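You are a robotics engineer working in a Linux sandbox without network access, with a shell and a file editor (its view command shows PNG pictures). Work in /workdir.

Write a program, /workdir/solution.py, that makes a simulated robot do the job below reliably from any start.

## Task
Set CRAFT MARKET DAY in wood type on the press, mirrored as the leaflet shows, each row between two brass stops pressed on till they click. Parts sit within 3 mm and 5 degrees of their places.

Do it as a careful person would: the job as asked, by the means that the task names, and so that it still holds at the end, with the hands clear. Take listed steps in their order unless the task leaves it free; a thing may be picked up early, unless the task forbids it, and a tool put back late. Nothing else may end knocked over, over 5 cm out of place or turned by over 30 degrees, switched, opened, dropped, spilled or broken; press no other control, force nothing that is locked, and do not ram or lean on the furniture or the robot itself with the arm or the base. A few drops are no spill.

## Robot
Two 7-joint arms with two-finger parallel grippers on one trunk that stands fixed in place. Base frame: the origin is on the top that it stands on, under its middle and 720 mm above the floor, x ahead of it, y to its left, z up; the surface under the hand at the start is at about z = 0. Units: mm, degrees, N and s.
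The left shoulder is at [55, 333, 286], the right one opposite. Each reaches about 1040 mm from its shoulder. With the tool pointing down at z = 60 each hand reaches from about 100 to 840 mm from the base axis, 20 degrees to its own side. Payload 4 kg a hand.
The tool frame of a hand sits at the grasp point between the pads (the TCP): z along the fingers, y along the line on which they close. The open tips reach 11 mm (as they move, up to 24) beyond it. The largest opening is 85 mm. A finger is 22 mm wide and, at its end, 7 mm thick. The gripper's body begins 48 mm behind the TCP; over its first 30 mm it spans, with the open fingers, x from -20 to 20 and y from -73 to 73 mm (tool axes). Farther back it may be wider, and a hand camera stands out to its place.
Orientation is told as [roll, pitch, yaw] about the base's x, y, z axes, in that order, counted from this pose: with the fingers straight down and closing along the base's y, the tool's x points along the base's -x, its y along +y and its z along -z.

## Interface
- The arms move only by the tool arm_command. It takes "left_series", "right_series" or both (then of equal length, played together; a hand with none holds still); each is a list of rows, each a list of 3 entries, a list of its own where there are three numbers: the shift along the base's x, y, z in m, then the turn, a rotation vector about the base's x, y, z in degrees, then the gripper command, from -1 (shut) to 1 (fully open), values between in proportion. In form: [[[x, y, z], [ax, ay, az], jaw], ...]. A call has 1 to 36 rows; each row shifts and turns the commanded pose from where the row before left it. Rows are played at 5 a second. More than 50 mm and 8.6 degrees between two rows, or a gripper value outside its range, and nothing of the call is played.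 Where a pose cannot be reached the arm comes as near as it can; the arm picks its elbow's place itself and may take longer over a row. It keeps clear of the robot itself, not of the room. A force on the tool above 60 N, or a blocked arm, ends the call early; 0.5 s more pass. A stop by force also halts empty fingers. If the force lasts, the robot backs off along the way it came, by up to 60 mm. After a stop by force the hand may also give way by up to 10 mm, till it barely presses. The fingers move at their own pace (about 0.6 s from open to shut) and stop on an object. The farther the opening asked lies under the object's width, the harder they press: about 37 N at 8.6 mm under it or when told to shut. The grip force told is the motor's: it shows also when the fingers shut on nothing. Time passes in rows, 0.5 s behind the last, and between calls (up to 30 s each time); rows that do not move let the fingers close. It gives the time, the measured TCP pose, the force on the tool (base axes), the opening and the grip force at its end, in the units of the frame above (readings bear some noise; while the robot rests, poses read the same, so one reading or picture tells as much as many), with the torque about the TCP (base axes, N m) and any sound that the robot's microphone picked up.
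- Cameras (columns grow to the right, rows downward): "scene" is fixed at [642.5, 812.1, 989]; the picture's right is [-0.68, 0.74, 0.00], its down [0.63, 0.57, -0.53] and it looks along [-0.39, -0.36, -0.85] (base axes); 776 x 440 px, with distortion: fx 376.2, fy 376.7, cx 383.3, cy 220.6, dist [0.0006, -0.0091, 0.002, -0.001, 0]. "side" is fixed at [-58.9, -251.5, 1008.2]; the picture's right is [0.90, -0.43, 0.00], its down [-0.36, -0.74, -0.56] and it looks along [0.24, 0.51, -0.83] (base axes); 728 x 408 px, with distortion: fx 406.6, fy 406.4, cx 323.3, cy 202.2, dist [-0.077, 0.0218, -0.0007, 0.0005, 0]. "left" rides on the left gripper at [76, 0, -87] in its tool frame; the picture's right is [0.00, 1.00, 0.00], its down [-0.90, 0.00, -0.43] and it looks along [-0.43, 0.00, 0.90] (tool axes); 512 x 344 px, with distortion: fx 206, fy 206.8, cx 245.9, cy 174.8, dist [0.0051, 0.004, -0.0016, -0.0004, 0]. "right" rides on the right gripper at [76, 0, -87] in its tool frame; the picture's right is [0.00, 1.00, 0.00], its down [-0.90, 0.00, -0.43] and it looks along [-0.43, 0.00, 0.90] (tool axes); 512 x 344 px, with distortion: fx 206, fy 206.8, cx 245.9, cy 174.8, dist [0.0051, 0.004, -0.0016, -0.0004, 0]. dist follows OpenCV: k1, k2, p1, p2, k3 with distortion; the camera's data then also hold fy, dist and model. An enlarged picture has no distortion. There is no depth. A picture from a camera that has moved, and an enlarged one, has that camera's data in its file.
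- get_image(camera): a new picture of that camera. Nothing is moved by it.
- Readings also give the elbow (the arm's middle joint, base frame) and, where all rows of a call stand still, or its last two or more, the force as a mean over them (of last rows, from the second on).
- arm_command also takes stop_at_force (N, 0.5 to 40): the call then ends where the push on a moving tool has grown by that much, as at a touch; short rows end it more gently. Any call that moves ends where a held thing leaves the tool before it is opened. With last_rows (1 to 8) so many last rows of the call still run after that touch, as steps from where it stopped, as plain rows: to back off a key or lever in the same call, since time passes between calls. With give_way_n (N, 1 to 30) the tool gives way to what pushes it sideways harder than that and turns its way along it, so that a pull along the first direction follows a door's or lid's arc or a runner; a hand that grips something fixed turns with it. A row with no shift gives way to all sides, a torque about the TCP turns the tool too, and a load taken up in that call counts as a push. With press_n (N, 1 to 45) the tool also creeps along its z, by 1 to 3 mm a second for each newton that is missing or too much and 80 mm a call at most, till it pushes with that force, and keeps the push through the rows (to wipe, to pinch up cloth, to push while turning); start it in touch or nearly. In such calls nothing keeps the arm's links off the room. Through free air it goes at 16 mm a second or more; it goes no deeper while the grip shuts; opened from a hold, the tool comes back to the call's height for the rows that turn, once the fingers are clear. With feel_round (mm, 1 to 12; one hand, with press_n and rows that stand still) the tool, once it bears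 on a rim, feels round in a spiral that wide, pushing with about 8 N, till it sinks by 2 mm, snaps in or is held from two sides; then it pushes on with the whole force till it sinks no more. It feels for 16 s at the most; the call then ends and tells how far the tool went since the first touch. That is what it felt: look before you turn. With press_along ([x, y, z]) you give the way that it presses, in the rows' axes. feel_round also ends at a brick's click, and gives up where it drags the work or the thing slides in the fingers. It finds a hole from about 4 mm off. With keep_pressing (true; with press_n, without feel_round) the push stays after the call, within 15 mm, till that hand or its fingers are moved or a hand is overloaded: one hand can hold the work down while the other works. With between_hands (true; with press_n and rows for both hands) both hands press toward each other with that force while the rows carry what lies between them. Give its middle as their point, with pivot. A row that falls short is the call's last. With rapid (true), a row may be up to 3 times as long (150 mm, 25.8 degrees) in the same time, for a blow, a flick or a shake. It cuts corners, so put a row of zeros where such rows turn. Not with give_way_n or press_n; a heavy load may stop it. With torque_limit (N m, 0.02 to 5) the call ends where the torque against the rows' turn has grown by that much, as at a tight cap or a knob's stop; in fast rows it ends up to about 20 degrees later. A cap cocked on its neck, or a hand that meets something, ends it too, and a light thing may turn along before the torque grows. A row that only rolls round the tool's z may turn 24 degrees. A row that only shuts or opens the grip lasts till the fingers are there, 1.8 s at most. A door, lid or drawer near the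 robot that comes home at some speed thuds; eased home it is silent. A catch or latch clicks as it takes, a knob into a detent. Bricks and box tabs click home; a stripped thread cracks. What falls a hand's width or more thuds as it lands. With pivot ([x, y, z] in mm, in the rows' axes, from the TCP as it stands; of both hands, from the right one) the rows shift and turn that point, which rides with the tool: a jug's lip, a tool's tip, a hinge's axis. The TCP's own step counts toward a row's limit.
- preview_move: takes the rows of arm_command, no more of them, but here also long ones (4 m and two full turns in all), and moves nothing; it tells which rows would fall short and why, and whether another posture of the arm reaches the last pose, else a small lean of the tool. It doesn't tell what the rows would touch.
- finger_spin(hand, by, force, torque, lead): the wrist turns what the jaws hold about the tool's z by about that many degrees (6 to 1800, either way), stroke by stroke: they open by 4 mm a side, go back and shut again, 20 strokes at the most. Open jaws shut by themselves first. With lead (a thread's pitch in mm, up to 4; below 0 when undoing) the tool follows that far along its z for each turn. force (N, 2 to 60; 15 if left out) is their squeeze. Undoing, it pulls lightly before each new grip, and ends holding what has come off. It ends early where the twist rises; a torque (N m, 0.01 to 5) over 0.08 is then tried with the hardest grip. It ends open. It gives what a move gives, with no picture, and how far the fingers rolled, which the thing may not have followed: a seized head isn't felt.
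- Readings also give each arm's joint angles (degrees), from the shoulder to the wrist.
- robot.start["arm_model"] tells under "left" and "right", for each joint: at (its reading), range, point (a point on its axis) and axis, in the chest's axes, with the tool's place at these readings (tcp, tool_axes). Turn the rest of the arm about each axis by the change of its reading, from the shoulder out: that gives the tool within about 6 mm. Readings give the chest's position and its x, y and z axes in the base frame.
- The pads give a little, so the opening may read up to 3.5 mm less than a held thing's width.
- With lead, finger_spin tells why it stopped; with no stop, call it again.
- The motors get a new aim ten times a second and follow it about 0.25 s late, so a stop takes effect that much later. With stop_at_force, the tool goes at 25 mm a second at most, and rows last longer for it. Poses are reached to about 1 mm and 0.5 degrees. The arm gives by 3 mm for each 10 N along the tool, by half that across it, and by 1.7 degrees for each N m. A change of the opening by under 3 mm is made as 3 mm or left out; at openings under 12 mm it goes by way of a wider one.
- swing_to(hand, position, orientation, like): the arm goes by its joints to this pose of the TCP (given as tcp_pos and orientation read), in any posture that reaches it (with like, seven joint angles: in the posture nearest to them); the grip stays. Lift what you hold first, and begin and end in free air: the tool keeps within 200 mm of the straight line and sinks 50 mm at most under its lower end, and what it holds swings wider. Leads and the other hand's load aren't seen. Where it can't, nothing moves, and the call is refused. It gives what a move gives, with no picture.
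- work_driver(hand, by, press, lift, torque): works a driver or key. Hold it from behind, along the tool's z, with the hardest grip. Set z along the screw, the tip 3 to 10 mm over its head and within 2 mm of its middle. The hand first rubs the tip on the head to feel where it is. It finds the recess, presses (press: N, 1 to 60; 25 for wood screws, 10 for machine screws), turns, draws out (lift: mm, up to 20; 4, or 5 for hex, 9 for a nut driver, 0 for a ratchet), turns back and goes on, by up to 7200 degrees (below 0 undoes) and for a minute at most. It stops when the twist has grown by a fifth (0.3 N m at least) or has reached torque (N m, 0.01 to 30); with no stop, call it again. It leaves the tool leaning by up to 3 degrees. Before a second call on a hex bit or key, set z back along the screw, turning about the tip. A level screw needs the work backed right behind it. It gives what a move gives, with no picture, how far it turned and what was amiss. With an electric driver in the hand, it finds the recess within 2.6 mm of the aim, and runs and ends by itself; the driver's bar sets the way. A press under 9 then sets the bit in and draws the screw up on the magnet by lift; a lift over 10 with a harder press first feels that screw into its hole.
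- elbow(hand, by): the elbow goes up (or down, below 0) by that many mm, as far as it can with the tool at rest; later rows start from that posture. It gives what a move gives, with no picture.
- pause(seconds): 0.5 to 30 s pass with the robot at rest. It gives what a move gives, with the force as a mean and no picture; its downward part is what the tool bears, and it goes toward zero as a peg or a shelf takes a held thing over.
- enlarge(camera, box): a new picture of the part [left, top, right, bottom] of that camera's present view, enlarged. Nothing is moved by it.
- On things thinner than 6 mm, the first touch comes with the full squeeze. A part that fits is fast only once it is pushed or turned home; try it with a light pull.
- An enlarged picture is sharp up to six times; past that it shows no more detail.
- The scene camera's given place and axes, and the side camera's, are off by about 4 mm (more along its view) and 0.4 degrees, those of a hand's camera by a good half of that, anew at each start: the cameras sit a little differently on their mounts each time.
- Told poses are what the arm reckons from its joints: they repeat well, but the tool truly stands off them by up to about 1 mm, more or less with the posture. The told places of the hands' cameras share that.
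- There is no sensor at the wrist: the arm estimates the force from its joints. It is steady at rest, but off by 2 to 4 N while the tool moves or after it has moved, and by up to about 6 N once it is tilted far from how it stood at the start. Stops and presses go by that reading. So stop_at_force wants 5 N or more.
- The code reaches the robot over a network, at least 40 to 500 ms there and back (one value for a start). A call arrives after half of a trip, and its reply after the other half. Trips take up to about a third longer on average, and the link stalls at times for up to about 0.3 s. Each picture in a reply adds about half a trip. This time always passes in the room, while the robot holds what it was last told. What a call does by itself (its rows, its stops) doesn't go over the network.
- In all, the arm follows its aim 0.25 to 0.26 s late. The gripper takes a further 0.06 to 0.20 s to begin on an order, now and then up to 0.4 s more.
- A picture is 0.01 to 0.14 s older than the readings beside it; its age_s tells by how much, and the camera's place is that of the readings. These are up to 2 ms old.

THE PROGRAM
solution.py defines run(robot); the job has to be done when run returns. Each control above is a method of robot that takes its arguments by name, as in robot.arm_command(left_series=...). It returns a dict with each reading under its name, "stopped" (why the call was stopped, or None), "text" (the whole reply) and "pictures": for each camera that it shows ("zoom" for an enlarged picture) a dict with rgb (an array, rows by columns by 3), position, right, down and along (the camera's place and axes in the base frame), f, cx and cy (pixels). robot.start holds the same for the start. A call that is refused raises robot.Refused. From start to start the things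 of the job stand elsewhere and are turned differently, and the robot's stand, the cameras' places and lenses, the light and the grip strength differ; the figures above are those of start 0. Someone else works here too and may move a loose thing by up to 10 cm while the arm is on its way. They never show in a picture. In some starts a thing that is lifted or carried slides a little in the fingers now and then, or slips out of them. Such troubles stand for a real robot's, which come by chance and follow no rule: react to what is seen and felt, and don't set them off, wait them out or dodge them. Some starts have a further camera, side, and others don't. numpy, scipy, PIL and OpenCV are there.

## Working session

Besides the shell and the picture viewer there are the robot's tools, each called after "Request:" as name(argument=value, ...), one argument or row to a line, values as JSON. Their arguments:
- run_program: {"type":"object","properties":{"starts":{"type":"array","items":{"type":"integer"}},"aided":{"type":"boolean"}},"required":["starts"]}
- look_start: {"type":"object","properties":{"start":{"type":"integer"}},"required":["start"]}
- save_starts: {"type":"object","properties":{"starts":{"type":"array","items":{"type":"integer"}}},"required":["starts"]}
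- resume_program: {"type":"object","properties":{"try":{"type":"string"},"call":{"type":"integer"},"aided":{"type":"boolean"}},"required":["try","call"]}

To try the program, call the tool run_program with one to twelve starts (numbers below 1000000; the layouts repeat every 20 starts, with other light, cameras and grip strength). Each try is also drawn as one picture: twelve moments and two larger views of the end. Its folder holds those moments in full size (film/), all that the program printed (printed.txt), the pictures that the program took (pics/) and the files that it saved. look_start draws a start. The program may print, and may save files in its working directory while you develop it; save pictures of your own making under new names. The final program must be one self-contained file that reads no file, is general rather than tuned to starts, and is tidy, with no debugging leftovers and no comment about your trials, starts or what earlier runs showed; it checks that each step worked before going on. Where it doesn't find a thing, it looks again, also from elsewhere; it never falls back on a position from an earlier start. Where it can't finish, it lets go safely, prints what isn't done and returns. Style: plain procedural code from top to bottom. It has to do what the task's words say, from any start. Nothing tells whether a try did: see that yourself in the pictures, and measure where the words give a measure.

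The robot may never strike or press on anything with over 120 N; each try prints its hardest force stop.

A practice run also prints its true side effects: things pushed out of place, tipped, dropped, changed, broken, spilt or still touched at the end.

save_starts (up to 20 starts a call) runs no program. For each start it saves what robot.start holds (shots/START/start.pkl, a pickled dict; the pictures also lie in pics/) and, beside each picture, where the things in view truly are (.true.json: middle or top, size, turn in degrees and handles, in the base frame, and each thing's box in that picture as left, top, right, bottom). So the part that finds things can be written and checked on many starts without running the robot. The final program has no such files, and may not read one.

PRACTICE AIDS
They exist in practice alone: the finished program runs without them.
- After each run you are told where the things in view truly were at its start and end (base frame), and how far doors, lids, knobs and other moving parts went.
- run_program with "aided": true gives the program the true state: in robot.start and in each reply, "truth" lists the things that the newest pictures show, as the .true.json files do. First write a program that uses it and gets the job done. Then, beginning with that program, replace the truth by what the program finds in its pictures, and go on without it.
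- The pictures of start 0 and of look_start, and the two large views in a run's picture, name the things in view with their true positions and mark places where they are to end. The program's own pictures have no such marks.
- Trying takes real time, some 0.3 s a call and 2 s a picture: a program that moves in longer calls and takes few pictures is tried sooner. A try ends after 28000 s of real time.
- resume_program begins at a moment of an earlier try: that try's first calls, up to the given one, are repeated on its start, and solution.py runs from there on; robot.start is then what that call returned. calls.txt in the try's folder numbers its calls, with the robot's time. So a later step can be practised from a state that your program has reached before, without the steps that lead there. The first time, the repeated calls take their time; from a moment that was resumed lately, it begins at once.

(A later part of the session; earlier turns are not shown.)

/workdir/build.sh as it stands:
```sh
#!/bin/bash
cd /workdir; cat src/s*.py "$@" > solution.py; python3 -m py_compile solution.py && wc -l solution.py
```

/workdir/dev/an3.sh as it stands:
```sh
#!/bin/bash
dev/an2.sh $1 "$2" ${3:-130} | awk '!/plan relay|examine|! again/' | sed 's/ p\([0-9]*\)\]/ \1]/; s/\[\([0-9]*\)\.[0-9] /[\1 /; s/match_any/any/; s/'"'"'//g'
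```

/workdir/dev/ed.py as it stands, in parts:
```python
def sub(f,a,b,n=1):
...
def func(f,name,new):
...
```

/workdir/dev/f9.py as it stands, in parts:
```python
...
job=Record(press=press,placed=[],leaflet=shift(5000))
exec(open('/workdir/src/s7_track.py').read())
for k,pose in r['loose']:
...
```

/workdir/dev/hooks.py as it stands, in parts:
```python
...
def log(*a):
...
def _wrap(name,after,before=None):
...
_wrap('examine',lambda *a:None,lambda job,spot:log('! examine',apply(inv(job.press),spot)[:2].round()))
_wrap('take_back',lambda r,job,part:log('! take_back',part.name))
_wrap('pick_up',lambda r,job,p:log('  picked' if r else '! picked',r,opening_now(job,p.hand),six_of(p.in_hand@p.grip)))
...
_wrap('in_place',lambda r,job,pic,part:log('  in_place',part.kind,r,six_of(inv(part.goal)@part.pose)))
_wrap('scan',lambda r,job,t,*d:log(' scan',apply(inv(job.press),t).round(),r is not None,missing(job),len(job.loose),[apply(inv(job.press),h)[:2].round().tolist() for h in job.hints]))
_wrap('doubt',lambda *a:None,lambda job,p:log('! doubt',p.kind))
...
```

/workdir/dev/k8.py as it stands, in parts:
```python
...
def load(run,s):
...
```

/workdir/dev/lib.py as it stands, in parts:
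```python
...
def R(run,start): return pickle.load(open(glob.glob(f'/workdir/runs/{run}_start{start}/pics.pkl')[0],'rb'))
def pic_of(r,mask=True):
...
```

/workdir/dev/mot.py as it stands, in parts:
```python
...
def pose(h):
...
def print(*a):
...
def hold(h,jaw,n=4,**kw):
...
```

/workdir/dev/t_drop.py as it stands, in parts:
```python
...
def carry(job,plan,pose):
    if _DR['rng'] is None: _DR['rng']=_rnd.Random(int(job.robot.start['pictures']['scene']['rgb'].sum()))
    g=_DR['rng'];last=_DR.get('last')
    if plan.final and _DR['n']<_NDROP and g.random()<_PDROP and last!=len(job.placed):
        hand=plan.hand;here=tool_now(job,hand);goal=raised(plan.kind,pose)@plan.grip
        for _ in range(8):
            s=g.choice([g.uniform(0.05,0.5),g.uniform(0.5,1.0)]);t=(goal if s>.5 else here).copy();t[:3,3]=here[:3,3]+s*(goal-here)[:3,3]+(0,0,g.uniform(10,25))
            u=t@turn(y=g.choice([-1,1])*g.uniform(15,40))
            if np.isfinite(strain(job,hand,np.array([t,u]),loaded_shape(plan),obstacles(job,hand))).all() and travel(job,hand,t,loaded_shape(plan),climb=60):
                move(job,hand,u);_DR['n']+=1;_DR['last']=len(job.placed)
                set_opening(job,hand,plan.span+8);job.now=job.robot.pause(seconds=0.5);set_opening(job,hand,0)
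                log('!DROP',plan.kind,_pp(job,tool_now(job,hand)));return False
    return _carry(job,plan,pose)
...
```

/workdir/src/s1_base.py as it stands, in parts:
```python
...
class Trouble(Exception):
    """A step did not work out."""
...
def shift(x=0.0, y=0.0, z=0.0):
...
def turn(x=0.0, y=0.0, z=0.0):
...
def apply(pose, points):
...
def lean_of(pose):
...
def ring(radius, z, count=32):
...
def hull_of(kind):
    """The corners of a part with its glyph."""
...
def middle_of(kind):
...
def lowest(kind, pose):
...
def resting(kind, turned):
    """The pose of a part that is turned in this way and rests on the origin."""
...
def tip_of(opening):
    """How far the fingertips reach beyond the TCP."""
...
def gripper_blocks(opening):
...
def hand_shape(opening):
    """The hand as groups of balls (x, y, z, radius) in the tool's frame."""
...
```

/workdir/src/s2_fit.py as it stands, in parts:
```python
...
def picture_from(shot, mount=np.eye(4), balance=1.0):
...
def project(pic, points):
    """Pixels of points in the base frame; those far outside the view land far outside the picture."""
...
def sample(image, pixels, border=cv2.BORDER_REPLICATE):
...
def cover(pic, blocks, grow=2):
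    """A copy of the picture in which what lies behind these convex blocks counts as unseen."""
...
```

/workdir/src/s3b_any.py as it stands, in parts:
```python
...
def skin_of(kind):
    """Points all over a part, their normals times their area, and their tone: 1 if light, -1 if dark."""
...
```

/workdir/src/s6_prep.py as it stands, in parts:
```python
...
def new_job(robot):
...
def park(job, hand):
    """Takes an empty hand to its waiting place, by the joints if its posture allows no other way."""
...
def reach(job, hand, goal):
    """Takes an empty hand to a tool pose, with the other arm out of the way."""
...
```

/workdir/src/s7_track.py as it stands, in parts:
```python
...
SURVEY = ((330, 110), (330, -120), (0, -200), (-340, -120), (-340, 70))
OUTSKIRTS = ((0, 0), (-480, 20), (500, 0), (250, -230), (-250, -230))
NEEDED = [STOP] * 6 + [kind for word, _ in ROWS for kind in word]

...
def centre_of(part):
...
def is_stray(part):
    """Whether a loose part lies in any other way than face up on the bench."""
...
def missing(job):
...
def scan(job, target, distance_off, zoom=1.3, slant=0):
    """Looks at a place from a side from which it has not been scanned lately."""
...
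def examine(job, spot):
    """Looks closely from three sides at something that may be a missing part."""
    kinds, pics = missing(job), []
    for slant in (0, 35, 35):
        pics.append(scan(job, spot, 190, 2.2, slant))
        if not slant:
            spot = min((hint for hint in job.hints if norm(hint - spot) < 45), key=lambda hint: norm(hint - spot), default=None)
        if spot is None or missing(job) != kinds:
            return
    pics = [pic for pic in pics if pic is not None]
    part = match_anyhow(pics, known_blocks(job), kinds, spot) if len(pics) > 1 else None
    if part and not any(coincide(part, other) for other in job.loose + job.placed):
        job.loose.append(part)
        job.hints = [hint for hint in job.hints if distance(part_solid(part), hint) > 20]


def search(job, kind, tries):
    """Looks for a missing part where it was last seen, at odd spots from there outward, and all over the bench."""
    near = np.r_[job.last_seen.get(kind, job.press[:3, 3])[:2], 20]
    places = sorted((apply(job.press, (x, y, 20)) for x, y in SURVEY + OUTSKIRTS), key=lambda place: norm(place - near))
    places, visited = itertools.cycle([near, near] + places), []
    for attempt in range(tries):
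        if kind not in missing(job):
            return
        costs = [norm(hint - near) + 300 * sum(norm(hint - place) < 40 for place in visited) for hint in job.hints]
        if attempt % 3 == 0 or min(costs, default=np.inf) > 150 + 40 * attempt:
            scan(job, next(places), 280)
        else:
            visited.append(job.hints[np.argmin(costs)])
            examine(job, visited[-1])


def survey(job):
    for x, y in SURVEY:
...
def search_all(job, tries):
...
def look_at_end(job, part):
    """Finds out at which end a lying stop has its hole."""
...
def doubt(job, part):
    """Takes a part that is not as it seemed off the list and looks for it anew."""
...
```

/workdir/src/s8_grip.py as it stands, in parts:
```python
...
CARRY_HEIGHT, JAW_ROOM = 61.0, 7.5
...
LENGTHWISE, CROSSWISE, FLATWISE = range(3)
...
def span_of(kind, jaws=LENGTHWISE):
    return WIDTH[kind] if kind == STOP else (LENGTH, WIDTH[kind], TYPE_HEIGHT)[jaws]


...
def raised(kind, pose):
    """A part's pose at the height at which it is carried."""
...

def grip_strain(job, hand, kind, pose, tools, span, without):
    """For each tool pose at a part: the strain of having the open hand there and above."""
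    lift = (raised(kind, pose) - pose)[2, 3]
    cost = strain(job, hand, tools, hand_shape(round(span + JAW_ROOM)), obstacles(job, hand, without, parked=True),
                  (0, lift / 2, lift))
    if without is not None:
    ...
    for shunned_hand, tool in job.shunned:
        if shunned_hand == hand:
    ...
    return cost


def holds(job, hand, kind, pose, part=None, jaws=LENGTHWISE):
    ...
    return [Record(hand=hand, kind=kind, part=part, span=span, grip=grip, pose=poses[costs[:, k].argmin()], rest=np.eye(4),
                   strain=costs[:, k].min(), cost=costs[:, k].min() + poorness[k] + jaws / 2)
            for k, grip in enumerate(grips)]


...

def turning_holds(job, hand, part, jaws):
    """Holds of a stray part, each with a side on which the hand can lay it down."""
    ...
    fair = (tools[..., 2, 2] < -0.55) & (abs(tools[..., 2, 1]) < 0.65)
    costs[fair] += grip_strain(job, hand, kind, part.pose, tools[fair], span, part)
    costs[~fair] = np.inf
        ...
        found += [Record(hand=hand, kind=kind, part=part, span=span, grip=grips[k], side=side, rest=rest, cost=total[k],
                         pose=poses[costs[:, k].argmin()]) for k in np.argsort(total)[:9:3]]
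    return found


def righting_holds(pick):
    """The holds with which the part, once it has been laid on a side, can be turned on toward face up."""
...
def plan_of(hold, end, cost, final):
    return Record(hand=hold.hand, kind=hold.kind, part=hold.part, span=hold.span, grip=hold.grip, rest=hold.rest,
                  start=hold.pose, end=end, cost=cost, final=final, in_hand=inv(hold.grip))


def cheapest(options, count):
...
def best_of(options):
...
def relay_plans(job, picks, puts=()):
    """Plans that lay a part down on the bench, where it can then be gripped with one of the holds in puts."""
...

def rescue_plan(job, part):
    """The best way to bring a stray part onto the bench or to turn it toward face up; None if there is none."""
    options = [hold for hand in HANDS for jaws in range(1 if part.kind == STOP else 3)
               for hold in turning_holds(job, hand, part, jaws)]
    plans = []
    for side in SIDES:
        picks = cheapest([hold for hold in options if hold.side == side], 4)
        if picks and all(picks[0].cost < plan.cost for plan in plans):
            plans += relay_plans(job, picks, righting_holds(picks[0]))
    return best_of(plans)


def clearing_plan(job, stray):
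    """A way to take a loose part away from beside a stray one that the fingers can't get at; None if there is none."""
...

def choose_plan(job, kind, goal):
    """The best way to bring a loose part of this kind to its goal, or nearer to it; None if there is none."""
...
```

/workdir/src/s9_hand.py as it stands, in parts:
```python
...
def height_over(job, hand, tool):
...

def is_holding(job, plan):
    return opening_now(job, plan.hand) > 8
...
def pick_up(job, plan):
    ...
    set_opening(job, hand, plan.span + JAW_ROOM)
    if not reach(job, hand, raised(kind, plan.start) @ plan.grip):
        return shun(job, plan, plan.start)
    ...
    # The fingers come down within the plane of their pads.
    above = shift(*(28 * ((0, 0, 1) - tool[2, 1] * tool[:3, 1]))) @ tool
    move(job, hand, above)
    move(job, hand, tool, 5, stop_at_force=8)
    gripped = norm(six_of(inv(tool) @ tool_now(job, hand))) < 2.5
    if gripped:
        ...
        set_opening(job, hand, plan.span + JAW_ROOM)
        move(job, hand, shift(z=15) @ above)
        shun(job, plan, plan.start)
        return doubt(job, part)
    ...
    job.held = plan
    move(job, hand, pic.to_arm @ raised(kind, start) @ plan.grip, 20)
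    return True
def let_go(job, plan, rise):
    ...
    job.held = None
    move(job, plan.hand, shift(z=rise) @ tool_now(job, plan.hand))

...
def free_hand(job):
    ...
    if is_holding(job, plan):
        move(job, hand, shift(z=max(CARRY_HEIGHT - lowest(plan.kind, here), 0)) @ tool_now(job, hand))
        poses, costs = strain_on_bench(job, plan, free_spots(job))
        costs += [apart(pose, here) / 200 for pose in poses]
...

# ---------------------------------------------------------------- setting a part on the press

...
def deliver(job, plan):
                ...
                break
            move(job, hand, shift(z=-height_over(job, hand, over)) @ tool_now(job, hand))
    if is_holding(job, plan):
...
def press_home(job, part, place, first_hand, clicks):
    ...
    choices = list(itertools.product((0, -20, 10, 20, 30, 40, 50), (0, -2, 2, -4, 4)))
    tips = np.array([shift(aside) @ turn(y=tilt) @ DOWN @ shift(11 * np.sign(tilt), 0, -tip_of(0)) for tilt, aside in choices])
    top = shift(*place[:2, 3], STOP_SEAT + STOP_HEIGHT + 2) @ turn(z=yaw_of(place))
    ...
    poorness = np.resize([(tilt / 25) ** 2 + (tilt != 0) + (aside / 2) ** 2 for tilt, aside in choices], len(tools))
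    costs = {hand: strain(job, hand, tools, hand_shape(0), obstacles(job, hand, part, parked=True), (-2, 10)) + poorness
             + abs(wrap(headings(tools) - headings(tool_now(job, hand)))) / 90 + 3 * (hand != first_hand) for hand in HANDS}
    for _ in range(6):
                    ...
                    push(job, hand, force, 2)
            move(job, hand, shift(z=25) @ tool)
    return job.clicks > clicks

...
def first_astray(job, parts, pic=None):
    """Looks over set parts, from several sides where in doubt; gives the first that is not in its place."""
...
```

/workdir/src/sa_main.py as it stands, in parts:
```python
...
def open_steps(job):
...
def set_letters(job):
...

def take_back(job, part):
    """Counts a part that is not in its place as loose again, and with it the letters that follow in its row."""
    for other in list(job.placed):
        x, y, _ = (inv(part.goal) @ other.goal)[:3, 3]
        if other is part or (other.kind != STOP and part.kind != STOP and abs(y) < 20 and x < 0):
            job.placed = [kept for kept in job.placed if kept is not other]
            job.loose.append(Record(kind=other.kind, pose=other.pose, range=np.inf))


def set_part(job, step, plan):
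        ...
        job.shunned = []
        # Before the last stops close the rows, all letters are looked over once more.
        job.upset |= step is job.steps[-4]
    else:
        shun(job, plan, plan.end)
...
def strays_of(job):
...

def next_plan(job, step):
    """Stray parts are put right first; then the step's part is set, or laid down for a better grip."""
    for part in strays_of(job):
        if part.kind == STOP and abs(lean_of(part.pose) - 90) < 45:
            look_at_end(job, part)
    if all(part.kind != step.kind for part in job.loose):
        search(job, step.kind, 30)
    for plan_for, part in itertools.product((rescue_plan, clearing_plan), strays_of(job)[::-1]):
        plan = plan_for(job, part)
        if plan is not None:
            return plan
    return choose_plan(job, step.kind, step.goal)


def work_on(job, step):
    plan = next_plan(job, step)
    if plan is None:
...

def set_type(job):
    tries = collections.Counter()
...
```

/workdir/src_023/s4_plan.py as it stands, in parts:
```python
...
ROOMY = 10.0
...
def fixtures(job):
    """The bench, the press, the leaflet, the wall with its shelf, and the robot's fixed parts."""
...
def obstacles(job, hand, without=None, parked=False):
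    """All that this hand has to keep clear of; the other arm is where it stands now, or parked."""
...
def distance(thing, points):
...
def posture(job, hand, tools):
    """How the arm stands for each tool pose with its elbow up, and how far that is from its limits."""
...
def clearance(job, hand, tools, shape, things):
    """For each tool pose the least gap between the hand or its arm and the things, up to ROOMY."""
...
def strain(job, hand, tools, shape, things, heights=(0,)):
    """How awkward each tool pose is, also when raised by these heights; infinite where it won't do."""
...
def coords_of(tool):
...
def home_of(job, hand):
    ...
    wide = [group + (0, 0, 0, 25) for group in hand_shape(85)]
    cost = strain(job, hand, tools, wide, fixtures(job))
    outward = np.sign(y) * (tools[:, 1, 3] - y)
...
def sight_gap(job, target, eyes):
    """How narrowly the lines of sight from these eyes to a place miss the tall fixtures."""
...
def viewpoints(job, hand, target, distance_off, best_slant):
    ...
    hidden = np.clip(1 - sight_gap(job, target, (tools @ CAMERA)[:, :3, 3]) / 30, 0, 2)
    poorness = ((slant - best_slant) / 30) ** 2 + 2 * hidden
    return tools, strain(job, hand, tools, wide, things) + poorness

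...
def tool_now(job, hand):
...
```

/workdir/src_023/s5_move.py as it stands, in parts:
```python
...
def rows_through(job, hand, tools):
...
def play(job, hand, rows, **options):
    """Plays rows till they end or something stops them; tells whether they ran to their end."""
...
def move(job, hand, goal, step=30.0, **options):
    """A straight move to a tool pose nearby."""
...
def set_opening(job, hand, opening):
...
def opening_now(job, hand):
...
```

```bash
cd /workdir && for d in runs/01[5-9]* runs/02[0-2]*; do [ -f $d/log.txt ] || continue; n=$(grep -c '!DROP' $d/log.txt); [ $n -gt 0 ] && continue; echo "== $d $(grep -c 'picked True' $d/log.txt) picks, slid $(grep -c '! slid' $d/log.txt)"; grep -E "picked True|free_hand False|left the|slipped|plan " $d/log.txt | awk '/plan /{p=$0} /picked True/{t=$0} /free_hand False/{split(t,a,"[][]");split(a[2],b," "); split(p,c,"]"); split($0,e,"[][]"); split(e[2],f," "); print "   pick@" b[1], "free@" f[1], c[2] "]", c[3] "]", c[4] "] ->", e[4]}' | sed 's/  */ /g' | cut -c1-200; done
```

```text
== runs/015_start0 3 picks, slid 0
== runs/015_start22 3 picks, slid 0
== runs/016_start0 4 picks, slid 0
== runs/016_start22 4 picks, slid 0
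== runs/016_start6 1 picks, slid 0
== runs/017_start0 3 picks, slid 0
== runs/017_start22 2 picks, slid 0
== runs/017_start4 17 picks, slid 0
 pick@259.2 free@261.6 plan A left 0.16 50.8 [ 0. 0. 25. 0. 0. 0.] [-319. 82. 25. -16. 0. 0.] [-5. 72. 45. -0. 0. 0.] -> -7. 71. 78. 0. 0. 0.
== runs/017_start5 8 picks, slid 0
== runs/017_start6 20 picks, slid 0
== runs/018_start41 35 picks, slid 1
 pick@218.3 free@226.9 plan C left 0.33 50.8 [ 2. 0. 26. 0. 10. 0.] [-355. -210. 27. -18. 10. 0.] [66. 72. 46. 0. 10. 0.] -> 66. 72. 88. -0. 10. 0.
 pick@317.9 free@322.5 plan R right 0.19 50.8 [ 0. 0. 25. 0. 0. 0.] [ 390. 58. 25. -114. -0. 0.] [31. 72. 45. 0. 0. 0.] -> 32. 71. 85. 0. -0. 0.
 pick@1404.4 free@1405.9 plan stop left 1.23 20 [ 4. 0. 27. 0. 0. 0.] [-284. -1. 27. -165. 0. 0.] [-94. 72. 52. 180. 0. 0.] -> -210. 28. 88. -171. -0. 0.
== runs/018_start42 27 picks, slid 0
 pick@287.3 free@292.9 plan F left 0.65 50.8 [ 0. 0. 25. 180. 0. 0.] [443. -57. 24. 151. 0. -0.] [-37. 72. 45. 180. 0. 0.] -> -38. 71. 86. -180. 0. 0.
 pick@530.3 free@537.5 plan E left 0.82 50.8 [ -2. 0. 26. 180. 10. 0.] [ 358. 77. 26. -148. 10. 0.] [-65. 0. 46. 180. 10. 0.] -> -65. 0. 88. 180. 10. -0.
== runs/018_start43 21 picks, slid 0
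== runs/018_start44 22 picks, slid 0
== runs/018_start45 18 picks, slid 1
== runs/018_start47 31 picks, slid 0
== runs/018_start48 19 picks, slid 0
== runs/018_start49 20 picks, slid 0
== runs/018_start52 21 picks, slid 0
== runs/018_start53 31 picks, slid 0
== runs/022_start50 21 picks, slid 0
== runs/022_start51 22 picks, slid 0
== runs/022_start54 21 picks, slid 0
== runs/022_start55 20 picks, slid 2
== runs/022_start56 13 picks, slid 1
 pick@332.3 free@337.3 plan A right 0.16 50.8 [ 0. 0. 25. 0. 0. 0.] [-304. 65. 25. 59. -0. 0.] [-5. 72. 45. -0. 0. 0.] -> -5. 72. 85. -0. 0. -0.
 pick@649.6 free@649.6 plan R right 1.67 50.8 [ 4. -0. 27. 180. -20. 0.] [ 476. 43. 28. -143. -20. 0.] [ 8. 0. 47. 180. -20. 0.] -> 475. 42. 87. -143. -20. -0.
== runs/022_start57 24 picks, slid 3
 pick@151.8 free@151.8 plan stop right 0.58 20 [ 0. 0. 27. 0. 0. 0.] [217. 101. 27. 15. -0. 0.] [ 68. -72. 52. -15. 0. 0.] -> 216. 100. 88. 15. 1. 0.
 pick@1618.1 free@1619.6 plan R right 1.2 50.8 [ -2. 0. 26. 0. -10. 0.] [371. -61. 26. -11. -10. -0.] [ 2. 0. 46. -0. -10. 0.] -> 273. -44. 88. -8. -10. 0.
== runs/022_start58 42 picks, slid 6
 pick@809.4 free@811.5 plan stop right 3.71 20 [ 0. 0. 33. 0. 20. 0.] [-248. 47. 32. -0. 20. -0.] [-116. 0. 57. -0. 20. 0.] -> -117. -1. 93. 0. 20. 0.
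 pick@1109.2 free@1110.8 plan stop left 1.46 20 [-4. 0. 27. 0. 0. 0.] [-244. 0. 27. -0. 0. 0.] [-121. 0. 52. 0. 0. 0.] -> -140. -0. 88. 0. 0. -0.
 pick@1539.0 free@1539.0 plan stop left 0.96 20 [-4. 0. 27. 0. 0. 0.] [-237. 2. 27. -150. 0. 0.] [-72. -72. 52. 0. 0. 0.] -> -236. 2. 87. -150. 0. 0.
== runs/022_start59 21 picks, slid 0
```

```bash
cd /workdir && cat > dev/m2.py <<'EOF'
exec(open('/workdir/dev/lib.py').read())
P=R('024',78);job=Record(**pickle.load(open('runs/024_start78/job.pkl','rb')))
t=np.array([269,-184,30.]);print(apply(inv(job.press),t));out=[]
for i,r in enumerate(P):
    if i<20: continue
    pic=pic_of(r);px=project(pic,t)
    if sample(pic.free,px[None,None],cv2.BORDER_CONSTANT)[0,0] and norm(t-pic.pose[:3,3])<420:
        ray=np.linspace(t,pic.pose[:3,3],80);g=min(distance(th,ray).min() for th in fixtures(job)[2:4])
        if g>-3: out.append((i,round(g),round(norm(t-pic.pose[:3,3])),apply(inv(job.press),pic.pose[:3,3]).round().tolist()))
print(out)
EOF
python3 dev/m2.py
```

```text
[ 81.58 193.25  30.  ]
[]
```

```bash
cd /workdir && cp -r src src_024 && cat dev/ed.py && cat > dev/e1.py <<'EOF'
import sys;sys.path.insert(0,'/workdir/dev')
from ed import *
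func('s4_plan','strain','''def strain(job, hand, stages, shape, things):
    """How awkward each tool pose is over several stages of a move; infinite where it won't do."""
    cost = np.zeros(len(stages[0]))
    for tools in stages:
        arm = posture(job, hand, tools)
        here = 2 * np.maximum(1 - arm.stretch / 45, 0) ** 2 + 2 * np.maximum(1 - arm.winding / 45, 0) ** 2
        cost = np.maximum(cost, np.where((arm.stretch > 4) & (arm.winding > 2), here, np.inf))
    gap = np.full(len(cost), ROOMY)
    for tools in stages:
        left = np.flatnonzero(np.isfinite(cost) & (gap > 1))
        gap[left] = np.minimum(gap[left], clearance(job, hand, tools[left], shape, things))
    return np.where(gap > 1, cost + 4 * np.maximum(1 - gap / 5, 0) ** 2, np.inf)
''')
EOF
echo
```

```text
def sub(f,a,b,n=1):
    s=open('/workdir/src/'+f).read();assert s.count(a)>=1,(f,a);open('/workdir/src/'+f,'w').write(s.replace(a,b) if n==0 else s.replace(a,b,n))
def func(f,name,new):
    import re
    s=open('/workdir/src/'+f).read();m=re.search(r'^def '+name+r'\(.*?(?=^(?:def |@|# ---|[A-Z_]+ = )|\Z)',s,re.S|re.M);assert m,(f,name)
    open('/workdir/src/'+f,'w').write(s[:m.start()]+(new.strip('\n')+'\n\n\n' if new else '')+s[m.end():])
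```

```bash
cd /workdir && cat > dev/e1.py <<'EOF'
import sys;sys.path.insert(0,'/workdir/dev')
from ed import *
func('s4_plan.py','strain','''def strain(job, hand, stages, shape, things):
    """How awkward each tool pose is over the stages of a move; infinite where it won't do."""
    cost = np.zeros(len(stages[0]))
    for tools in stages:
        arm = posture(job, hand, tools)
        here = 2 * np.maximum(1 - arm.stretch / 45, 0) ** 2 + 2 * np.maximum(1 - arm.winding / 45, 0) ** 2
        cost = np.maximum(cost, np.where((arm.stretch > 4) & (arm.winding > 2), here, np.inf))
    gap = np.full(len(cost), ROOMY)
    for tools in stages:
        left = np.flatnonzero(np.isfinite(cost) & (gap > 1))
        gap[left] = np.minimum(gap[left], clearance(job, hand, tools[left], shape, things))
    return np.where(gap > 1, cost + 4 * np.maximum(1 - gap / 5, 0) ** 2, np.inf)
''')
sub('s4_plan.py','strain(job, hand, tools, wide, fixtures(job))','strain(job, hand, [tools], wide, fixtures(job))')
sub('s4_plan.py','''    poorness = ((slant - best_slant) / 30) ** 2 + 2 * hidden
    return tools, strain(job, hand, tools, wide, things) + poorness''','''    poorness = ((slant - best_slant) / 30) ** 2 + hidden + 2 * hidden ** 2
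    return tools, strain(job, hand, [tools], wide, things) + poorness''')
sub('s9_hand.py','''    costs = {hand: strain(job, hand, tools, hand_shape(0), obstacles(job, hand, part, parked=True), (-2, 10)) + poorness
''','''    stages = [shift(z=height) @ tools for height in (-2, 10, 25)]
    costs = {hand: strain(job, hand, stages, hand_shape(0), obstacles(job, hand, part, parked=True)) + poorness
''')
sub('s9_hand.py','''            move(job, hand, shift(z=25) @ tool)
''','''            lift_off(job, hand, 25)
''')
sub('s9_hand.py','''def is_holding(job, plan):''','''def lift_off(job, hand, rise):
    """Raises the hand; after a push, the first part of the way only takes the strain out of the arm."""
    goal = shift(z=rise) @ tool_now(job, hand)
    for _ in range(5):
        if height_over(job, hand, goal) < -4:
            move(job, hand, shift(z=-height_over(job, hand, goal)) @ tool_now(job, hand))


def is_holding(job, plan):''')
sub('s9_hand.py','''    move(job, plan.hand, shift(z=rise) @ tool_now(job, plan.hand))''','''    lift_off(job, plan.hand, rise)''')
sub('s9_hand.py','''            move(job, hand, shift(z=-height_over(job, hand, over)) @ tool_now(job, hand))''','''            lift_off(job, hand, -height_over(job, hand, over))''')
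sub('s9_hand.py','''        move(job, hand, shift(z=max(CARRY_HEIGHT - lowest(plan.kind, here), 0)) @ tool_now(job, hand))
''','''        lift_off(job, hand, CARRY_HEIGHT - lowest(plan.kind, here))
''')
# slanted ways, end pinch
sub('s8_grip.py','''    return WIDTH[kind] if kind == STOP else (LENGTH, WIDTH[kind], TYPE_HEIGHT)[jaws]''','''    return ((WIDTH[kind], WIDTH[kind], STOP_HEIGHT) if kind == STOP else (LENGTH, WIDTH[kind], TYPE_HEIGHT))[jaws]''')
func('s8_grip.py','grip_strain','''def lifted(kind, pose, tools, slanted):
    """Where tool poses at a part get to when it is raised, straight up or back along the fingers."""
    ends = tools.copy()
    ends[..., :3, 3] += (raised(kind, pose) - pose)[2, 3] * (tools[..., :3, 2] / tools[..., 2:3, 2] if slanted else np.eye(3)[2])
    return ends


def grip_strain(job, hand, kind, pose, tools, span, without, slanted=False):
    """For each tool pose at a part: the strain of having the open hand there and on its way up."""
    ends, things = lifted(kind, pose, tools, slanted), obstacles(job, hand, without, parked=True)
    cost = strain(job, hand, [tools, (tools + ends) / 2, ends], hand_shape(round(span + JAW_ROOM)), things)
    if slanted:
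        left = np.flatnonzero(np.isfinite(cost))
        swept = np.linspace(0, (ends - tools)[left, None, :3, 3], 6)[1:] + apply(pose, hull_of(kind))
        cost[left[np.min([distance(thing, swept) for thing in things], axis=(0, 1, 3), initial=0) < -1]] = np.inf
    if without is not None:
        cost += 2 * (sight_gap(job, tools[:, :3, 3], (ends @ CAMERA)[:, :3, 3]) < 15)
    for shunned_hand, tool in job.shunned:
        if shunned_hand == hand:
            unlike = norm(tools[:, :3, 3] - tool[:3, 3], axis=1) / 15 + norm(tools[:, :3, :3] - tool[:3, :3], axis=(1, 2)) * 4
            cost += 6 * np.exp(-unlike)
    return cost
''')
sub('s8_grip.py','''                   strain=costs[:, k].min(), cost''','''                   slanted=False, strain=costs[:, k].min(), cost''')
sub('s8_grip.py','def turning_holds(job, hand, part, jaws):','def turning_holds(job, hand, part, jaws, slanted):')
sub('s8_grip.py','tools[fair], span, part)','tools[fair], span, part, slanted)')
sub('s8_grip.py','''                         pose=poses[costs[:, k].argmin()]) for k''','''                         slanted=slanted, pose=poses[costs[:, k].argmin()]) for k''')
sub('s8_grip.py','''                  start=hold.pose, end=end,''','''                  slanted=hold.slanted, start=hold.pose, end=end,''')
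func('s8_grip.py','rescue_plan','''def rescue_plan(job, part):
    """The best way to bring a stray part onto the bench or to turn it toward face up; None if there is none."""
    plans, lines = [], (LENGTHWISE, FLATWISE) if part.kind == STOP else (LENGTHWISE, CROSSWISE, FLATWISE)
    for slanted in (False, True):
        options = [hold for hand in HANDS for jaws in lines for hold in turning_holds(job, hand, part, jaws, slanted)]
        for side in SIDES:
            picks = cheapest([hold for hold in options if hold.side == side], 4)
            if picks and all(picks[0].cost < plan.cost for plan in plans):
                plans += relay_plans(job, picks, righting_holds(picks[0]))
        if best_of(plans):
            return best_of(plans)
    return None
''')
sub('s9_hand.py','''    if not reach(job, hand, raised(kind, plan.start) @ plan.grip):''','''    if not reach(job, hand, lifted(kind, plan.start, plan.start @ plan.grip, plan.slanted)):''')
sub('s9_hand.py','''    above = shift(*(28 * ((0, 0, 1) - tool[2, 1] * tool[:3, 1]))) @ tool
''','''    above = tool @ shift(z=-28) if plan.slanted else shift(*(28 * ((0, 0, 1) - tool[2, 1] * tool[:3, 1]))) @ tool
    clear = lifted(kind, start, tool, plan.slanted)
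''')
sub('s9_hand.py','''        move(job, hand, shift(z=15) @ above)
''','''        move(job, hand, above)
        move(job, hand, clear)
''')
sub('s9_hand.py','''    move(job, hand, pic.to_arm @ raised(kind, start) @ plan.grip, 20)''','''    move(job, hand, clear, 20)''')
# looking under the roller
sub('s7_track.py','''OUTSKIRTS = ((0, 0), (-480, 20), (500, 0), (250, -230), (-250, -230))''','''OUTSKIRTS = ((0, 0), (-480, 20), (500, 0), (250, -230), (-250, -230))
UNDER_ROLLER = ((75, 158), (-75, 158), (75, 192), (-75, 192))''')
func('s7_track.py','search','''def search(job, kind, tries):
    """Looks for a missing part where it was last seen, at odd spots from there outward, and all over the bench."""
    near = np.r_[job.last_seen.get(kind, job.press[:3, 3])[:2], 20]
    places = [(apply(job.press, (x, y, 20)), 0) for x, y in SURVEY + OUTSKIRTS]
    places += [(apply(job.press, (x, y, 25)), 50) for x, y in UNDER_ROLLER if kind in job.last_seen]
    places, visited = itertools.cycle([(near, 0)] * 2 + sorted(places, key=lambda place: norm(place[0] - near))), []
    for attempt in range(tries):
        if kind not in missing(job):
            return
        costs = [norm(hint - near) + 300 * sum(norm(hint - place) < 40 for place in visited) for hint in job.hints]
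        if attempt % 3 == 0 or min(costs, default=np.inf) > 150 + 25 * attempt:
            place, slant = next(places)
            scan(job, place, 280, slant=slant)
        else:
            visited.append(job.hints[np.argmin(costs)])
            examine(job, visited[-1])
''')
sub('s7_track.py','''    pics = [pic for pic in pics if pic is not None]
''','''    roller = np.vstack([apply(job.press @ shift(x, 172, 66) @ turn(y=90), ring(23, 0, 16)) for x in (-150, 150)])
    pics = [cover(pic, [roller]) for pic in pics if pic is not None]
''')
# repair after the last look
func('sa_main.py','take_back','''def take_back(job, part):
    """Counts a part that is not in its place as loose again, and with a letter all that follows in its row."""
    for other in list(job.placed):
        x, y, _ = (inv(part.goal) @ other.goal)[:3, 3]
        if other is part or (part.kind != STOP and abs(y) < 20 and x < 0):
            job.placed = [kept for kept in job.placed if kept is not other]
            job.loose.append(Record(kind=other.kind, pose=other.pose, range=np.inf))
''')
sub('sa_main.py','''        # Before the last stops close the rows, all letters are looked over once more.
        job.upset |= step is job.steps[-4]
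''','''        # All letters are looked over before the last stops close the rows, and again at the end.
        job.upset |= step is job.steps[-4] or not open_steps(job)
''')
func('sa_main.py','set_type','''def look_over(job):
    """After an upset: finds what is missing and checks that the set letters are still in their places."""
    job.upset = False
    search_all(job, 4)
    part = first_astray(job, set_letters(job))
    if part:
        take_back(job, part)


def set_type(job):
    tries = collections.Counter()
    while open_steps(job):
        step = open_steps(job)[0]
        tries[step.name] += 1
        if tries[step.name] > 40:
            raise Trouble(f"{step.name} does not go into its place")
        if tries[step.name] % 10 == 0:
            survey(job)
            search_all(job, 8)
        work_on(job, step)
        if job.upset and not strays_of(job):
            look_over(job)
''')
EOF
python3 dev/e1.py && sed -i 's/strain(job,hand,np.array(\[t,u\]),/strain(job,hand,[np.array([t,u])],/' dev/t_drop.py && ./build.sh dev/hooks.py && dev/an3.sh 024 73 | grep -n -B2 -A6 "DROP A" | cut -c1-150 | head -40
```

```text
2202 solution.py
19-[753 61] !stray R [314 50 16 47 81 -47] lean 90 low 0.0
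20- # A of CRAFT
21:[859 68] !DROP A [-111 80 108 0 -11 0]
22-[883 72] !any [A] [-105 143 22] [69, 70, 71] (A, ([426.9, 410.7, 30.9]), 179, 0.84)
23-[883 72] !stray A [-110 136 42 -20 178 1] lean 179 low 18.3
24-[883 72] !plan None A
25-[883 72] ! clearing None
26- # F of CRAFT
27-[922 76] !stray A [-110 136 42 -20 178 1] lean 179 low 18.3
```

Request:
save_starts(
  starts=[73,78],
)

```text
shots/73: start.pkl, pics/000_scene.true.json, pics/000_right.true.json, pics/000_left.true.json, pics/000_side.true.json
shots/78: start.pkl, pics/000_scene.true.json, pics/000_right.true.json, pics/000_left.true.json, pics/000_side.true.json
```

```bash
cd /workdir && cat > dev/m3.py <<'EOF'
exec(open('/workdir/dev/lib.py').read())
job=Record(**pickle.load(open('runs/024_start73/stuck.pkl','rb')));P=R('024',73);job.views=[pic_of(r) for r in P[:11]]
pp=lambda p:coords_of(inv(job.press)@p).round()
def show(part):
    t=time.time();r=rescue_plan(job,part)
    print(part.kind,pp(part.pose@middle_of(part.kind))[:3],r and (r.hand,r.slanted,r.span,round(r.cost,1),pp(r.start@r.grip),pp(r.end@r.grip),round(lean_of(r.end))),round(time.time()-t,1))
print([p.name for p in job.placed])
for part in strays_of(job): show(part)
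job.loose=[p for p in job.loose if not is_stray(p)]
for x in (82,-20,-125):
  for y,yaw in ((135,0),(150,5),(160,0),(164,20),(181,0),(193,0),(193,60),(205,0)):
    part=Record(kind=STOP,pose=job.press@shift(x,y,20)@turn(z=yaw)@resting(STOP,turn(y=90)),range=0);job.loose.append(part);show(part);job.loose.pop()
EOF
python3 dev/m3.py; grep -n -E " (19[89]|20[0-3])\.[0-9] s" runs/024_start78/calls.txt | head -8; grep -n -E " (85[89]|86[0-3])\.[0-9] s" runs/024_start73/calls.txt | head
```

```text
['the right stop of CRAFT', 'the right stop of MARKET', 'the right stop of DAY', 'the C of CRAFT', 'the R of CRAFT', 'the A of CRAFT', 'the F of CRAFT', 'the T of CRAFT', 'the M of MARKET', 'the A of MARKET', 'the R of MARKET', 'the K of MARKET', 'the E of MARKET', 'the T of MARKET', 'the D of DAY']
A [-110.  136.   31.] None 0.8
stop [ 82. 135.  30.] ('right', False, 14.0, np.float64(12.2), array([ 82., 125.,  52., -90.,  25.,   0.]), array([240., 122.,  37., -90.,  -5.,   0.]), 90) 4.8
stop [ 82. 150.  30.] ('right', True, 14.0, np.float64(13.2), array([ 83., 134.,  49., -85.,  40.,   0.]), array([240., 122.,  37., -90.,  -5.,   0.]), 90) 5.9
stop [ 82. 160.  30.] None 1.3
stop [ 82. 164.  30.] None 1.1
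stop [ 82. 181.  30.] None 1.1
stop [ 82. 193.  30.] ('left', True, 14.0, np.float64(15.1), array([ 82., 206.,  53., -90., -30.,  -0.]), array([240., 120.,  39., -90.,   0.,   0.]), 90) 5.5
stop [ 82. 193.  30.] None 1.1
stop [ 82. 205.  30.] ('left', False, 14.0, np.float64(14.1), array([ 82., 220.,  52., -90., -35.,   0.]), array([240., 122.,  39., -90.,  -5.,   0.]), 90) 5.0
stop [-20. 135.  30.] ('right', False, 14.0, np.float64(12.5), array([-20., 125.,  52., -90.,  25.,   0.]), array([240., 122.,  37., -90.,  -5.,   0.]), 90) 4.7
stop [-20. 150.  30.] ('right', True, 14.0, np.float64(15.9), array([-19., 136.,  50., -85.,  35.,   0.]), array([240., 118.,  37., -90.,   5.,   0.]), 90) 5.5
stop [-20. 160.  30.] None 1.1
stop [-20. 164.  30.] None 1.0
stop [-20. 181.  30.] None 1.1
stop [-20. 193.  30.] ('left', True, 14.0, np.float64(15.3), array([-20., 206.,  53., -90., -30.,  -0.]), array([240., 120.,  39., -90.,   0.,   0.]), 90) 5.2
stop [-20. 193.  30.] None 1.2
stop [-20. 205.  30.] ('left', False, 14.0, np.float64(14.3), array([-20., 220.,  52., -90., -35.,   0.]), array([240., 122.,  39., -90.,  -5.,   0.]), 90) 5.0
stop [-125.  135.   30.] None 1.0
stop [-125.  150.   30.] None 1.0
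stop [-125.  160.   30.] None 1.0
stop [-125.  164.   30.] None 1.0
stop [-125.  181.   30.] None 0.9
stop [-125.  193.   30.] None 1.0
stop [-125.  193.   30.] None 1.0
stop [-125.  205.   30.] None 1.1
126:126 198.2 s arm_command
127:127 199.6 s arm_command
128:128 200.8 s arm_command
129:129 201.2 s preview_move
502:502 859.4 s arm_command
503:503 860.9 s arm_command
504:504 862.1 s arm_command
505:505 862.5 s preview_move/workdir/dev/m3.py:6: UserWarning: Gimbal lock detected. Setting third angle to zero since it is not possible to uniquely determine all angles.
  print(part.kind,pp(part.pose@middle_of(part.kind))[:3],r and (r.hand,r.slanted,r.span,round(r.cost,1),pp(r.start@r.grip),pp(r.end@r.grip),round(lean_of(r.end))),round(time.time()-t,1))
```

```bash
cd /workdir && cat > dev/e2.py <<'EOF'
import sys;sys.path.insert(0,'/workdir/dev')
from ed import *
sub('s8_grip.py','''def choose_plan(job, kind, goal):''','''def fingertip(tilt):
    """The pose of the shut hand whose lowest edge lies at the origin."""
    return turn(y=tilt) @ DOWN @ shift(11 * np.sign(tilt), 0, -tip_of(0))


def drags(job, hand, part):
    """Ways to put a fingertip on a part and draw it to where there is more room."""
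    things, (points, normals, _) = obstacles(job, hand, part, parked=True), skin_of(part.kind)
    skin = apply(part.pose, points) + (0, 0, 2)
    tops = skin[normals @ part.pose[2, :3] > 0.8 * norm(normals, axis=1)]
    choices = list(itertools.product(tops[::len(tops) // 25 + 1], range(0, 360, 15), (-25, 0, 25, 40, 55)))
    tools = np.array([shift(*top) @ turn(z=yaw) @ fingertip(tilt) for top, yaw, tilt in choices])
    costs = strain(job, hand, [tools, shift(z=6) @ tools], hand_shape(0), things)
    costs += [(tilt / 40) ** 2 + norm(top - tops.mean(0)) / 12 for top, _, tilt in choices]
    tools, costs = tools[np.isfinite(costs)], costs[np.isfinite(costs)]

    def gaps(points):
        return np.min([distance(thing, points) for thing in things], axis=0)

    found, halo = [], centre_of(part) + np.vstack([ring(35, 25, 12), ring(55, 55, 12)])
    for way in np.vstack([ring(15, 0, 12), ring(35, 0, 12)]) if len(tools) else ():
        gain = np.minimum(gaps(halo + way), 20).mean() - np.minimum(gaps(halo), 20).mean()
        if gain > 0 and gaps(np.linspace(skin, skin + way, 6)).min() > min(gaps(skin).min(), 0) - 0.5:
            ends = shift(*way) @ tools
            total = costs + strain(job, hand, [ends, shift(z=15) @ ends], hand_shape(0), things) - gain
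            found.append(Record(hand=hand, tool=tools[total.argmin()], way=way, cost=total.min()))
    return found


def choose_plan(job, kind, goal):''')
sub('s9_hand.py','''    tips = np.array([shift(aside) @ turn(y=tilt) @ DOWN @ shift(11 * np.sign(tilt), 0, -tip_of(0)) for tilt, aside in choices])''','''    tips = np.array([shift(aside) @ fingertip(tilt) for tilt, aside in choices])''')
sub('s9_hand.py','''# ---------------------------------------------------------------- setting a part''','''def drag_out(job, part):
    """Draws a stray part out of a corner in which it can't be gripped; False if there is no way to try that."""
    for drag in cheapest([drag for hand in HANDS for drag in drags(job, hand, part)], 6):
        set_opening(job, drag.hand, 0)
        if reach(job, drag.hand, shift(z=6) @ drag.tool):
            move(job, drag.hand, shift(z=-6) @ drag.tool, 2, stop_at_force=5)
            steps = [shift(*point) for point in np.linspace((0, 0, 0), drag.way, 16)]
            play(job, drag.hand, rows_through(job, drag.hand, steps), press_n=7, press_along=[0, 0, -1])
            lift_off(job, drag.hand, 15)
            doubt(job, part)
            return True
    return False


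# ---------------------------------------------------------------- setting a part''')
func('sa_main.py','next_plan','''def next_plan(job, step):
    """Stray parts are put right first; then the step's part is set, or laid down for a better grip."""
    if all(part.kind != step.kind for part in job.loose):
        search(job, step.kind, 30)
    for _ in range(4):
        for part in strays_of(job):
            if part.kind == STOP and abs(lean_of(part.pose) - 90) < 45:
                look_at_end(job, part)
        for plan_for, part in itertools.product((rescue_plan, clearing_plan), strays_of(job)[::-1]):
            plan = plan_for(job, part)
            if plan is not None:
                return plan
        if not any(drag_out(job, part) for part in strays_of(job)):
            break
    return choose_plan(job, step.kind, step.goal)
''')
EOF
python3 dev/e2.py && cat >> dev/m3.py <<'EOF'
EOF
python3 - <<'EOF'
s=open('/workdir/dev/m3.py').read()
s=s.replace("round(time.time()-t,1))\n","round(time.time()-t,1))\n    if not r:\n        d=best_of([d for h in HANDS for d in drags(job,h,part)]);print('     drag',d and (d.hand,pp(d.tool),(inv(job.press)[:3,:3]@d.way).round(),round(d.cost,1)),round(time.time()-t,1))\n",1)
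s=s.replace("print([p.name for p in job.placed])","import warnings;warnings.simplefilter('ignore');job.placed=job.placed[:5]").replace("(82,-20,-125)","(82,-125)")
open('/workdir/dev/m3.py','w').write(s)
EOF
python3 dev/m3.py | sed 's/array//g;s/np.float64//g'
```

```text
A [-110.  136.   31.] None 0.6
     drag ('left', ([-105.,  113.,   68.,   60.,    0.,    0.]), ([ -0., -35.,   0.]), (-7.6)) 1.8
stop [ 82. 135.  30.] ('right', False, 14.0, (12.2), ([ 82., 125.,  52., -90.,  25.,   0.]), ([240., 122.,  37., -90.,  -5.,   0.]), 90) 4.9
stop [ 82. 150.  30.] ('right', True, 14.0, (13.2), ([ 83., 134.,  49., -85.,  40.,   0.]), ([240., 122.,  37., -90.,  -5.,   0.]), 90) 5.5
stop [ 82. 160.  30.] None 1.2
     drag None 1.4
stop [ 82. 164.  30.] None 1.1
     drag None 1.3
stop [ 82. 181.  30.] None 1.0
     drag None 1.2
stop [ 82. 193.  30.] ('left', True, 14.0, (15.1), ([ 82., 206.,  53., -90., -30.,  -0.]), ([240., 120.,  39., -90.,   0.,   0.]), 90) 5.1
stop [ 82. 193.  30.] None 1.2
     drag None 1.4
stop [ 82. 205.  30.] ('left', False, 14.0, (14.1), ([ 82., 220.,  52., -90., -35.,   0.]), ([240., 122.,  39., -90.,  -5.,   0.]), 90) 4.6
stop [-125.  135.   30.] None 1.0
     drag None 1.2
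stop [-125.  150.   30.] None 0.9
     drag None 1.1
stop [-125.  160.   30.] None 1.0
     drag None 1.1
stop [-125.  164.   30.] None 1.0
     drag None 1.2
stop [-125.  181.   30.] None 0.9
     drag None 1.1
stop [-125.  193.   30.] None 1.0
     drag None 1.2
stop [-125.  193.   30.] None 1.0
     drag None 1.1
stop [-125.  205.   30.] None 1.2
     drag None 1.4
```

```bash
cd /workdir && cat > dev/t_resume.py <<'EOF'


def _resume(robot,run,start,npics,until,kind,seen):
    now=robot.start
    robot.start=_pk.load(open(f'/workdir/shots/{start}/start.pkl','rb'))
    job=new_job(robot)
    st=_pk.load(open(f'/workdir/runs/{run}_start{start}/job.pkl','rb'));P=_pk.load(open(f'/workdir/runs/{run}_start{start}/pics.pkl','rb'))
    vars(job).update(st);job.now=robot.pause(seconds=0.5)
    for h in HANDS: job.opening[h]=0 if opening_now(job,h)<5 else opening_now(job,h)
    for r in P[:npics]:
        p=picture_from(r['shot'],r['mount'],r['balance']);p.tool=p.told@inv(CAMERA);job.views.append(cover(p,[apply(p.tool,b) for b in gripper_blocks(r['opening'])]))
    r=P[npics];job.loose=[Record(kind=k,pose=p,range=150.) for k,p in r['loose']]
    job.placed=[Record(**vars(s),pose=s.goal) for s in job.steps[:len(r['placed'])]]
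    job.steps=job.steps[:len(job.placed)+until]
    job.last_seen[kind]=apply(job.press,seen);job.upset=True
    search(job,kind,20)
    try: set_type(job)
    except Trouble as t: print('Gave up',t)
    for h in HANDS: park(job,h)
_wrap('drag_out',lambda r,job,p:log('! drag_out',p.kind,r))
EOF
echo "_run=lambda robot:_resume(robot,'024',73,68,1,'A',(-111,80,100))" > dev/t_r1.py; ./build.sh dev/hooks.py dev/t_resume.py dev/t_r1.py
```

```text
2269 solution.py
```

Request:
resume_program(
  try="024_start73",
  call=504,
)

```text
start 73: the program ran to its end; ended at 867 s after 4 calls; force stops 0; side effects: none; picture: runs/031_start73/film.png
truly, at the start (base frame, mm): wooden letter c middle [164.0, 777.0, 12.0], turned -114.0 degrees; wooden letter r middle [277.0, -145.0, 12.0], turned -65.0 degrees; wooden letter a middle [387.0, 665.0, 12.0], turned -53.0 degrees; wooden letter f middle [156.0, -148.0, 12.0], turned -87.0 degrees; wooden letter t middle [209.0, 626.0, 12.0], turned -39.0 degrees; wooden letter m middle [180.0, -56.0, 12.0], turned -86.0 degrees; wooden letter a middle [362.0, 746.0, 12.0], turned -67.0 degrees; wooden letter r middle [302.0, -82.0, 12.0], turned -101.0 degrees; wooden letter k middle [298.0, 661.0, 12.0], turned -112.0 degrees; wooden letter e middle [437.0, -3.0, 12.0], turned -25.0 degrees; wooden letter t middle [260.0, 551.0, 12.0], turned -92.0 degrees; wooden letter d middle [252.0, 12.0, 12.0], turned -71.0 degrees; wooden letter a middle [112.0, 27.0, 12.0], turned -91.0 degrees; wooden letter y middle [84.0, 571.0, 12.0], turned -52.0 degrees; brass stop middle [123.0, 78.0, 7.0], turned -89.0 degrees; brass stop middle [268.0, 99.0, 7.0], turned -90.0 degrees
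truly, at the end (base frame, mm): wooden letter c middle [362.0, 236.0, 32.0], turned -90.0 degrees; wooden letter r middle [277.0, -145.0, 12.0], turned -65.0 degrees; wooden letter a middle [426.0, 409.0, 32.0], turned -78.0 degrees; wooden letter f middle [156.0, -148.0, 12.0], turned -87.0 degrees; wooden letter t middle [209.0, 626.0, 12.0], turned -39.0 degrees; wooden letter m middle [180.0, -56.0, 12.0], turned -86.0 degrees; wooden letter a middle [362.0, 746.0, 12.0], turned -67.0 degrees; wooden letter r middle [362.0, 268.0, 32.0], turned -90.0 degrees; wooden letter k middle [298.0, 661.0, 12.0], turned -112.0 degrees; wooden letter e middle [437.0, -3.0, 12.0], turned -25.0 degrees; wooden letter t middle [260.0, 551.0, 12.0], turned -92.0 degrees; wooden letter d middle [252.0, 12.0, 12.0], turned -71.0 degrees; wooden letter a middle [112.0, 27.0, 12.0], turned -91.0 degrees; wooden letter y middle [84.0, 571.0, 12.0], turned -52.0 degrees; brass stop middle [362.0, 210.0, 32.0], turned -30.0 degrees; brass stop middle [262.0, 118.0, 7.0], turned 126.0 degrees
Traceback (most recent call last):
  File "solution.py", line 2246, in run
    try: _run(robot)
         ~~~~^^^^^^^
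  File "solution.py", line 2269, in <lambda>
    _run=lambda robot:_resume(robot,'024',73,68,1,'A',(-111,80,100))
                      ~~~~~~~^^^^^^^^^^^^^^^^^^^^^^^^^^^^^^^^^^^^^^^
  File "solution.py", line 2264, in _resume
    search(job,kind,20)
    ~~~~~~^^^^^^^^^^^^^
  File "solution.py", line 1412, in search
    scan(job, place, 280, slant=slant)
    ~~~~^^^^^^^^^^^^^^^^^^^^^^^^^^^^^^
  File "solution.py", line 2159, in g
    r=f(*a,**k);after(r,*a,**k);return r
                ~~~~~^^^^^^^^^^
TypeError: <lambda>() got an unexpected keyword argument 'slant'
```

```bash
cd /workdir && sed -i "s/_wrap('scan',lambda r,job,t,\*d:/_wrap('scan',lambda r,job,t,*d,**k:/" dev/hooks.py && echo "_wrap('drag_out',lambda r,job,p:log('! drag_out',p.kind,r))" >> dev/hooks.py && sed -i '/^_wrap(.drag_out/d' dev/t_resume.py && ./build.sh dev/hooks.py dev/t_resume.py dev/t_r1.py
```

```text
2269 solution.py
```

Request:
resume_program(
  try="024_start73",
  call=504,
)

```text
start 73: the program ran to its end; ended at 1058 s after 109 calls; force stops 0; side effects: none; picture: runs/032_start73/film.png
truly, at the start (base frame, mm): wooden letter c middle [164.0, 777.0, 12.0], turned -114.0 degrees; wooden letter r middle [277.0, -145.0, 12.0], turned -65.0 degrees; wooden letter a middle [387.0, 665.0, 12.0], turned -53.0 degrees; wooden letter f middle [156.0, -148.0, 12.0], turned -87.0 degrees; wooden letter t middle [209.0, 626.0, 12.0], turned -39.0 degrees; wooden letter m middle [180.0, -56.0, 12.0], turned -86.0 degrees; wooden letter a middle [362.0, 746.0, 12.0], turned -67.0 degrees; wooden letter r middle [302.0, -82.0, 12.0], turned -101.0 degrees; wooden letter k middle [298.0, 661.0, 12.0], turned -112.0 degrees; wooden letter e middle [437.0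, -3.0, 12.0], turned -25.0 degrees; wooden letter t middle [260.0, 551.0, 12.0], turned -92.0 degrees; wooden letter d middle [252.0, 12.0, 12.0], turned -71.0 degrees; wooden letter a middle [112.0, 27.0, 12.0], turned -91.0 degrees; wooden letter y middle [84.0, 571.0, 12.0], turned -52.0 degrees; brass stop middle [123.0, 78.0, 7.0], turned -89.0 degrees; brass stop middle [268.0, 99.0, 7.0], turned -90.0 degrees
truly, at the end (base frame, mm): wooden letter c middle [362.0, 236.0, 32.0], turned -90.0 degrees; wooden letter r middle [277.0, -145.0, 12.0], turned -65.0 degrees; wooden letter a middle [362.0, 305.0, 32.0], turned -90.0 degrees; wooden letter f middle [156.0, -148.0, 12.0], turned -87.0 degrees; wooden letter t middle [209.0, 626.0, 12.0], turned -39.0 degrees; wooden letter m middle [180.0, -56.0, 12.0], turned -86.0 degrees; wooden letter a middle [362.0, 746.0, 12.0], turned -67.0 degrees; wooden letter r middle [362.0, 268.0, 32.0], turned -90.0 degrees; wooden letter k middle [298.0, 661.0, 12.0], turned -112.0 degrees; wooden letter e middle [437.0, -3.0, 12.0], turned -25.0 degrees; wooden letter t middle [260.0, 551.0, 12.0], turned -92.0 degrees; wooden letter d middle [252.0, 12.0, 12.0], turned -71.0 degrees; wooden letter a middle [112.0, 27.0, 12.0], turned -91.0 degrees; wooden letter y middle [84.0, 571.0, 12.0], turned -52.0 degrees; brass stop middle [362.0, 210.0, 32.0], turned -30.0 degrees; brass stop middle [262.0, 118.0, 7.0], turned 126.0 degrees
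```

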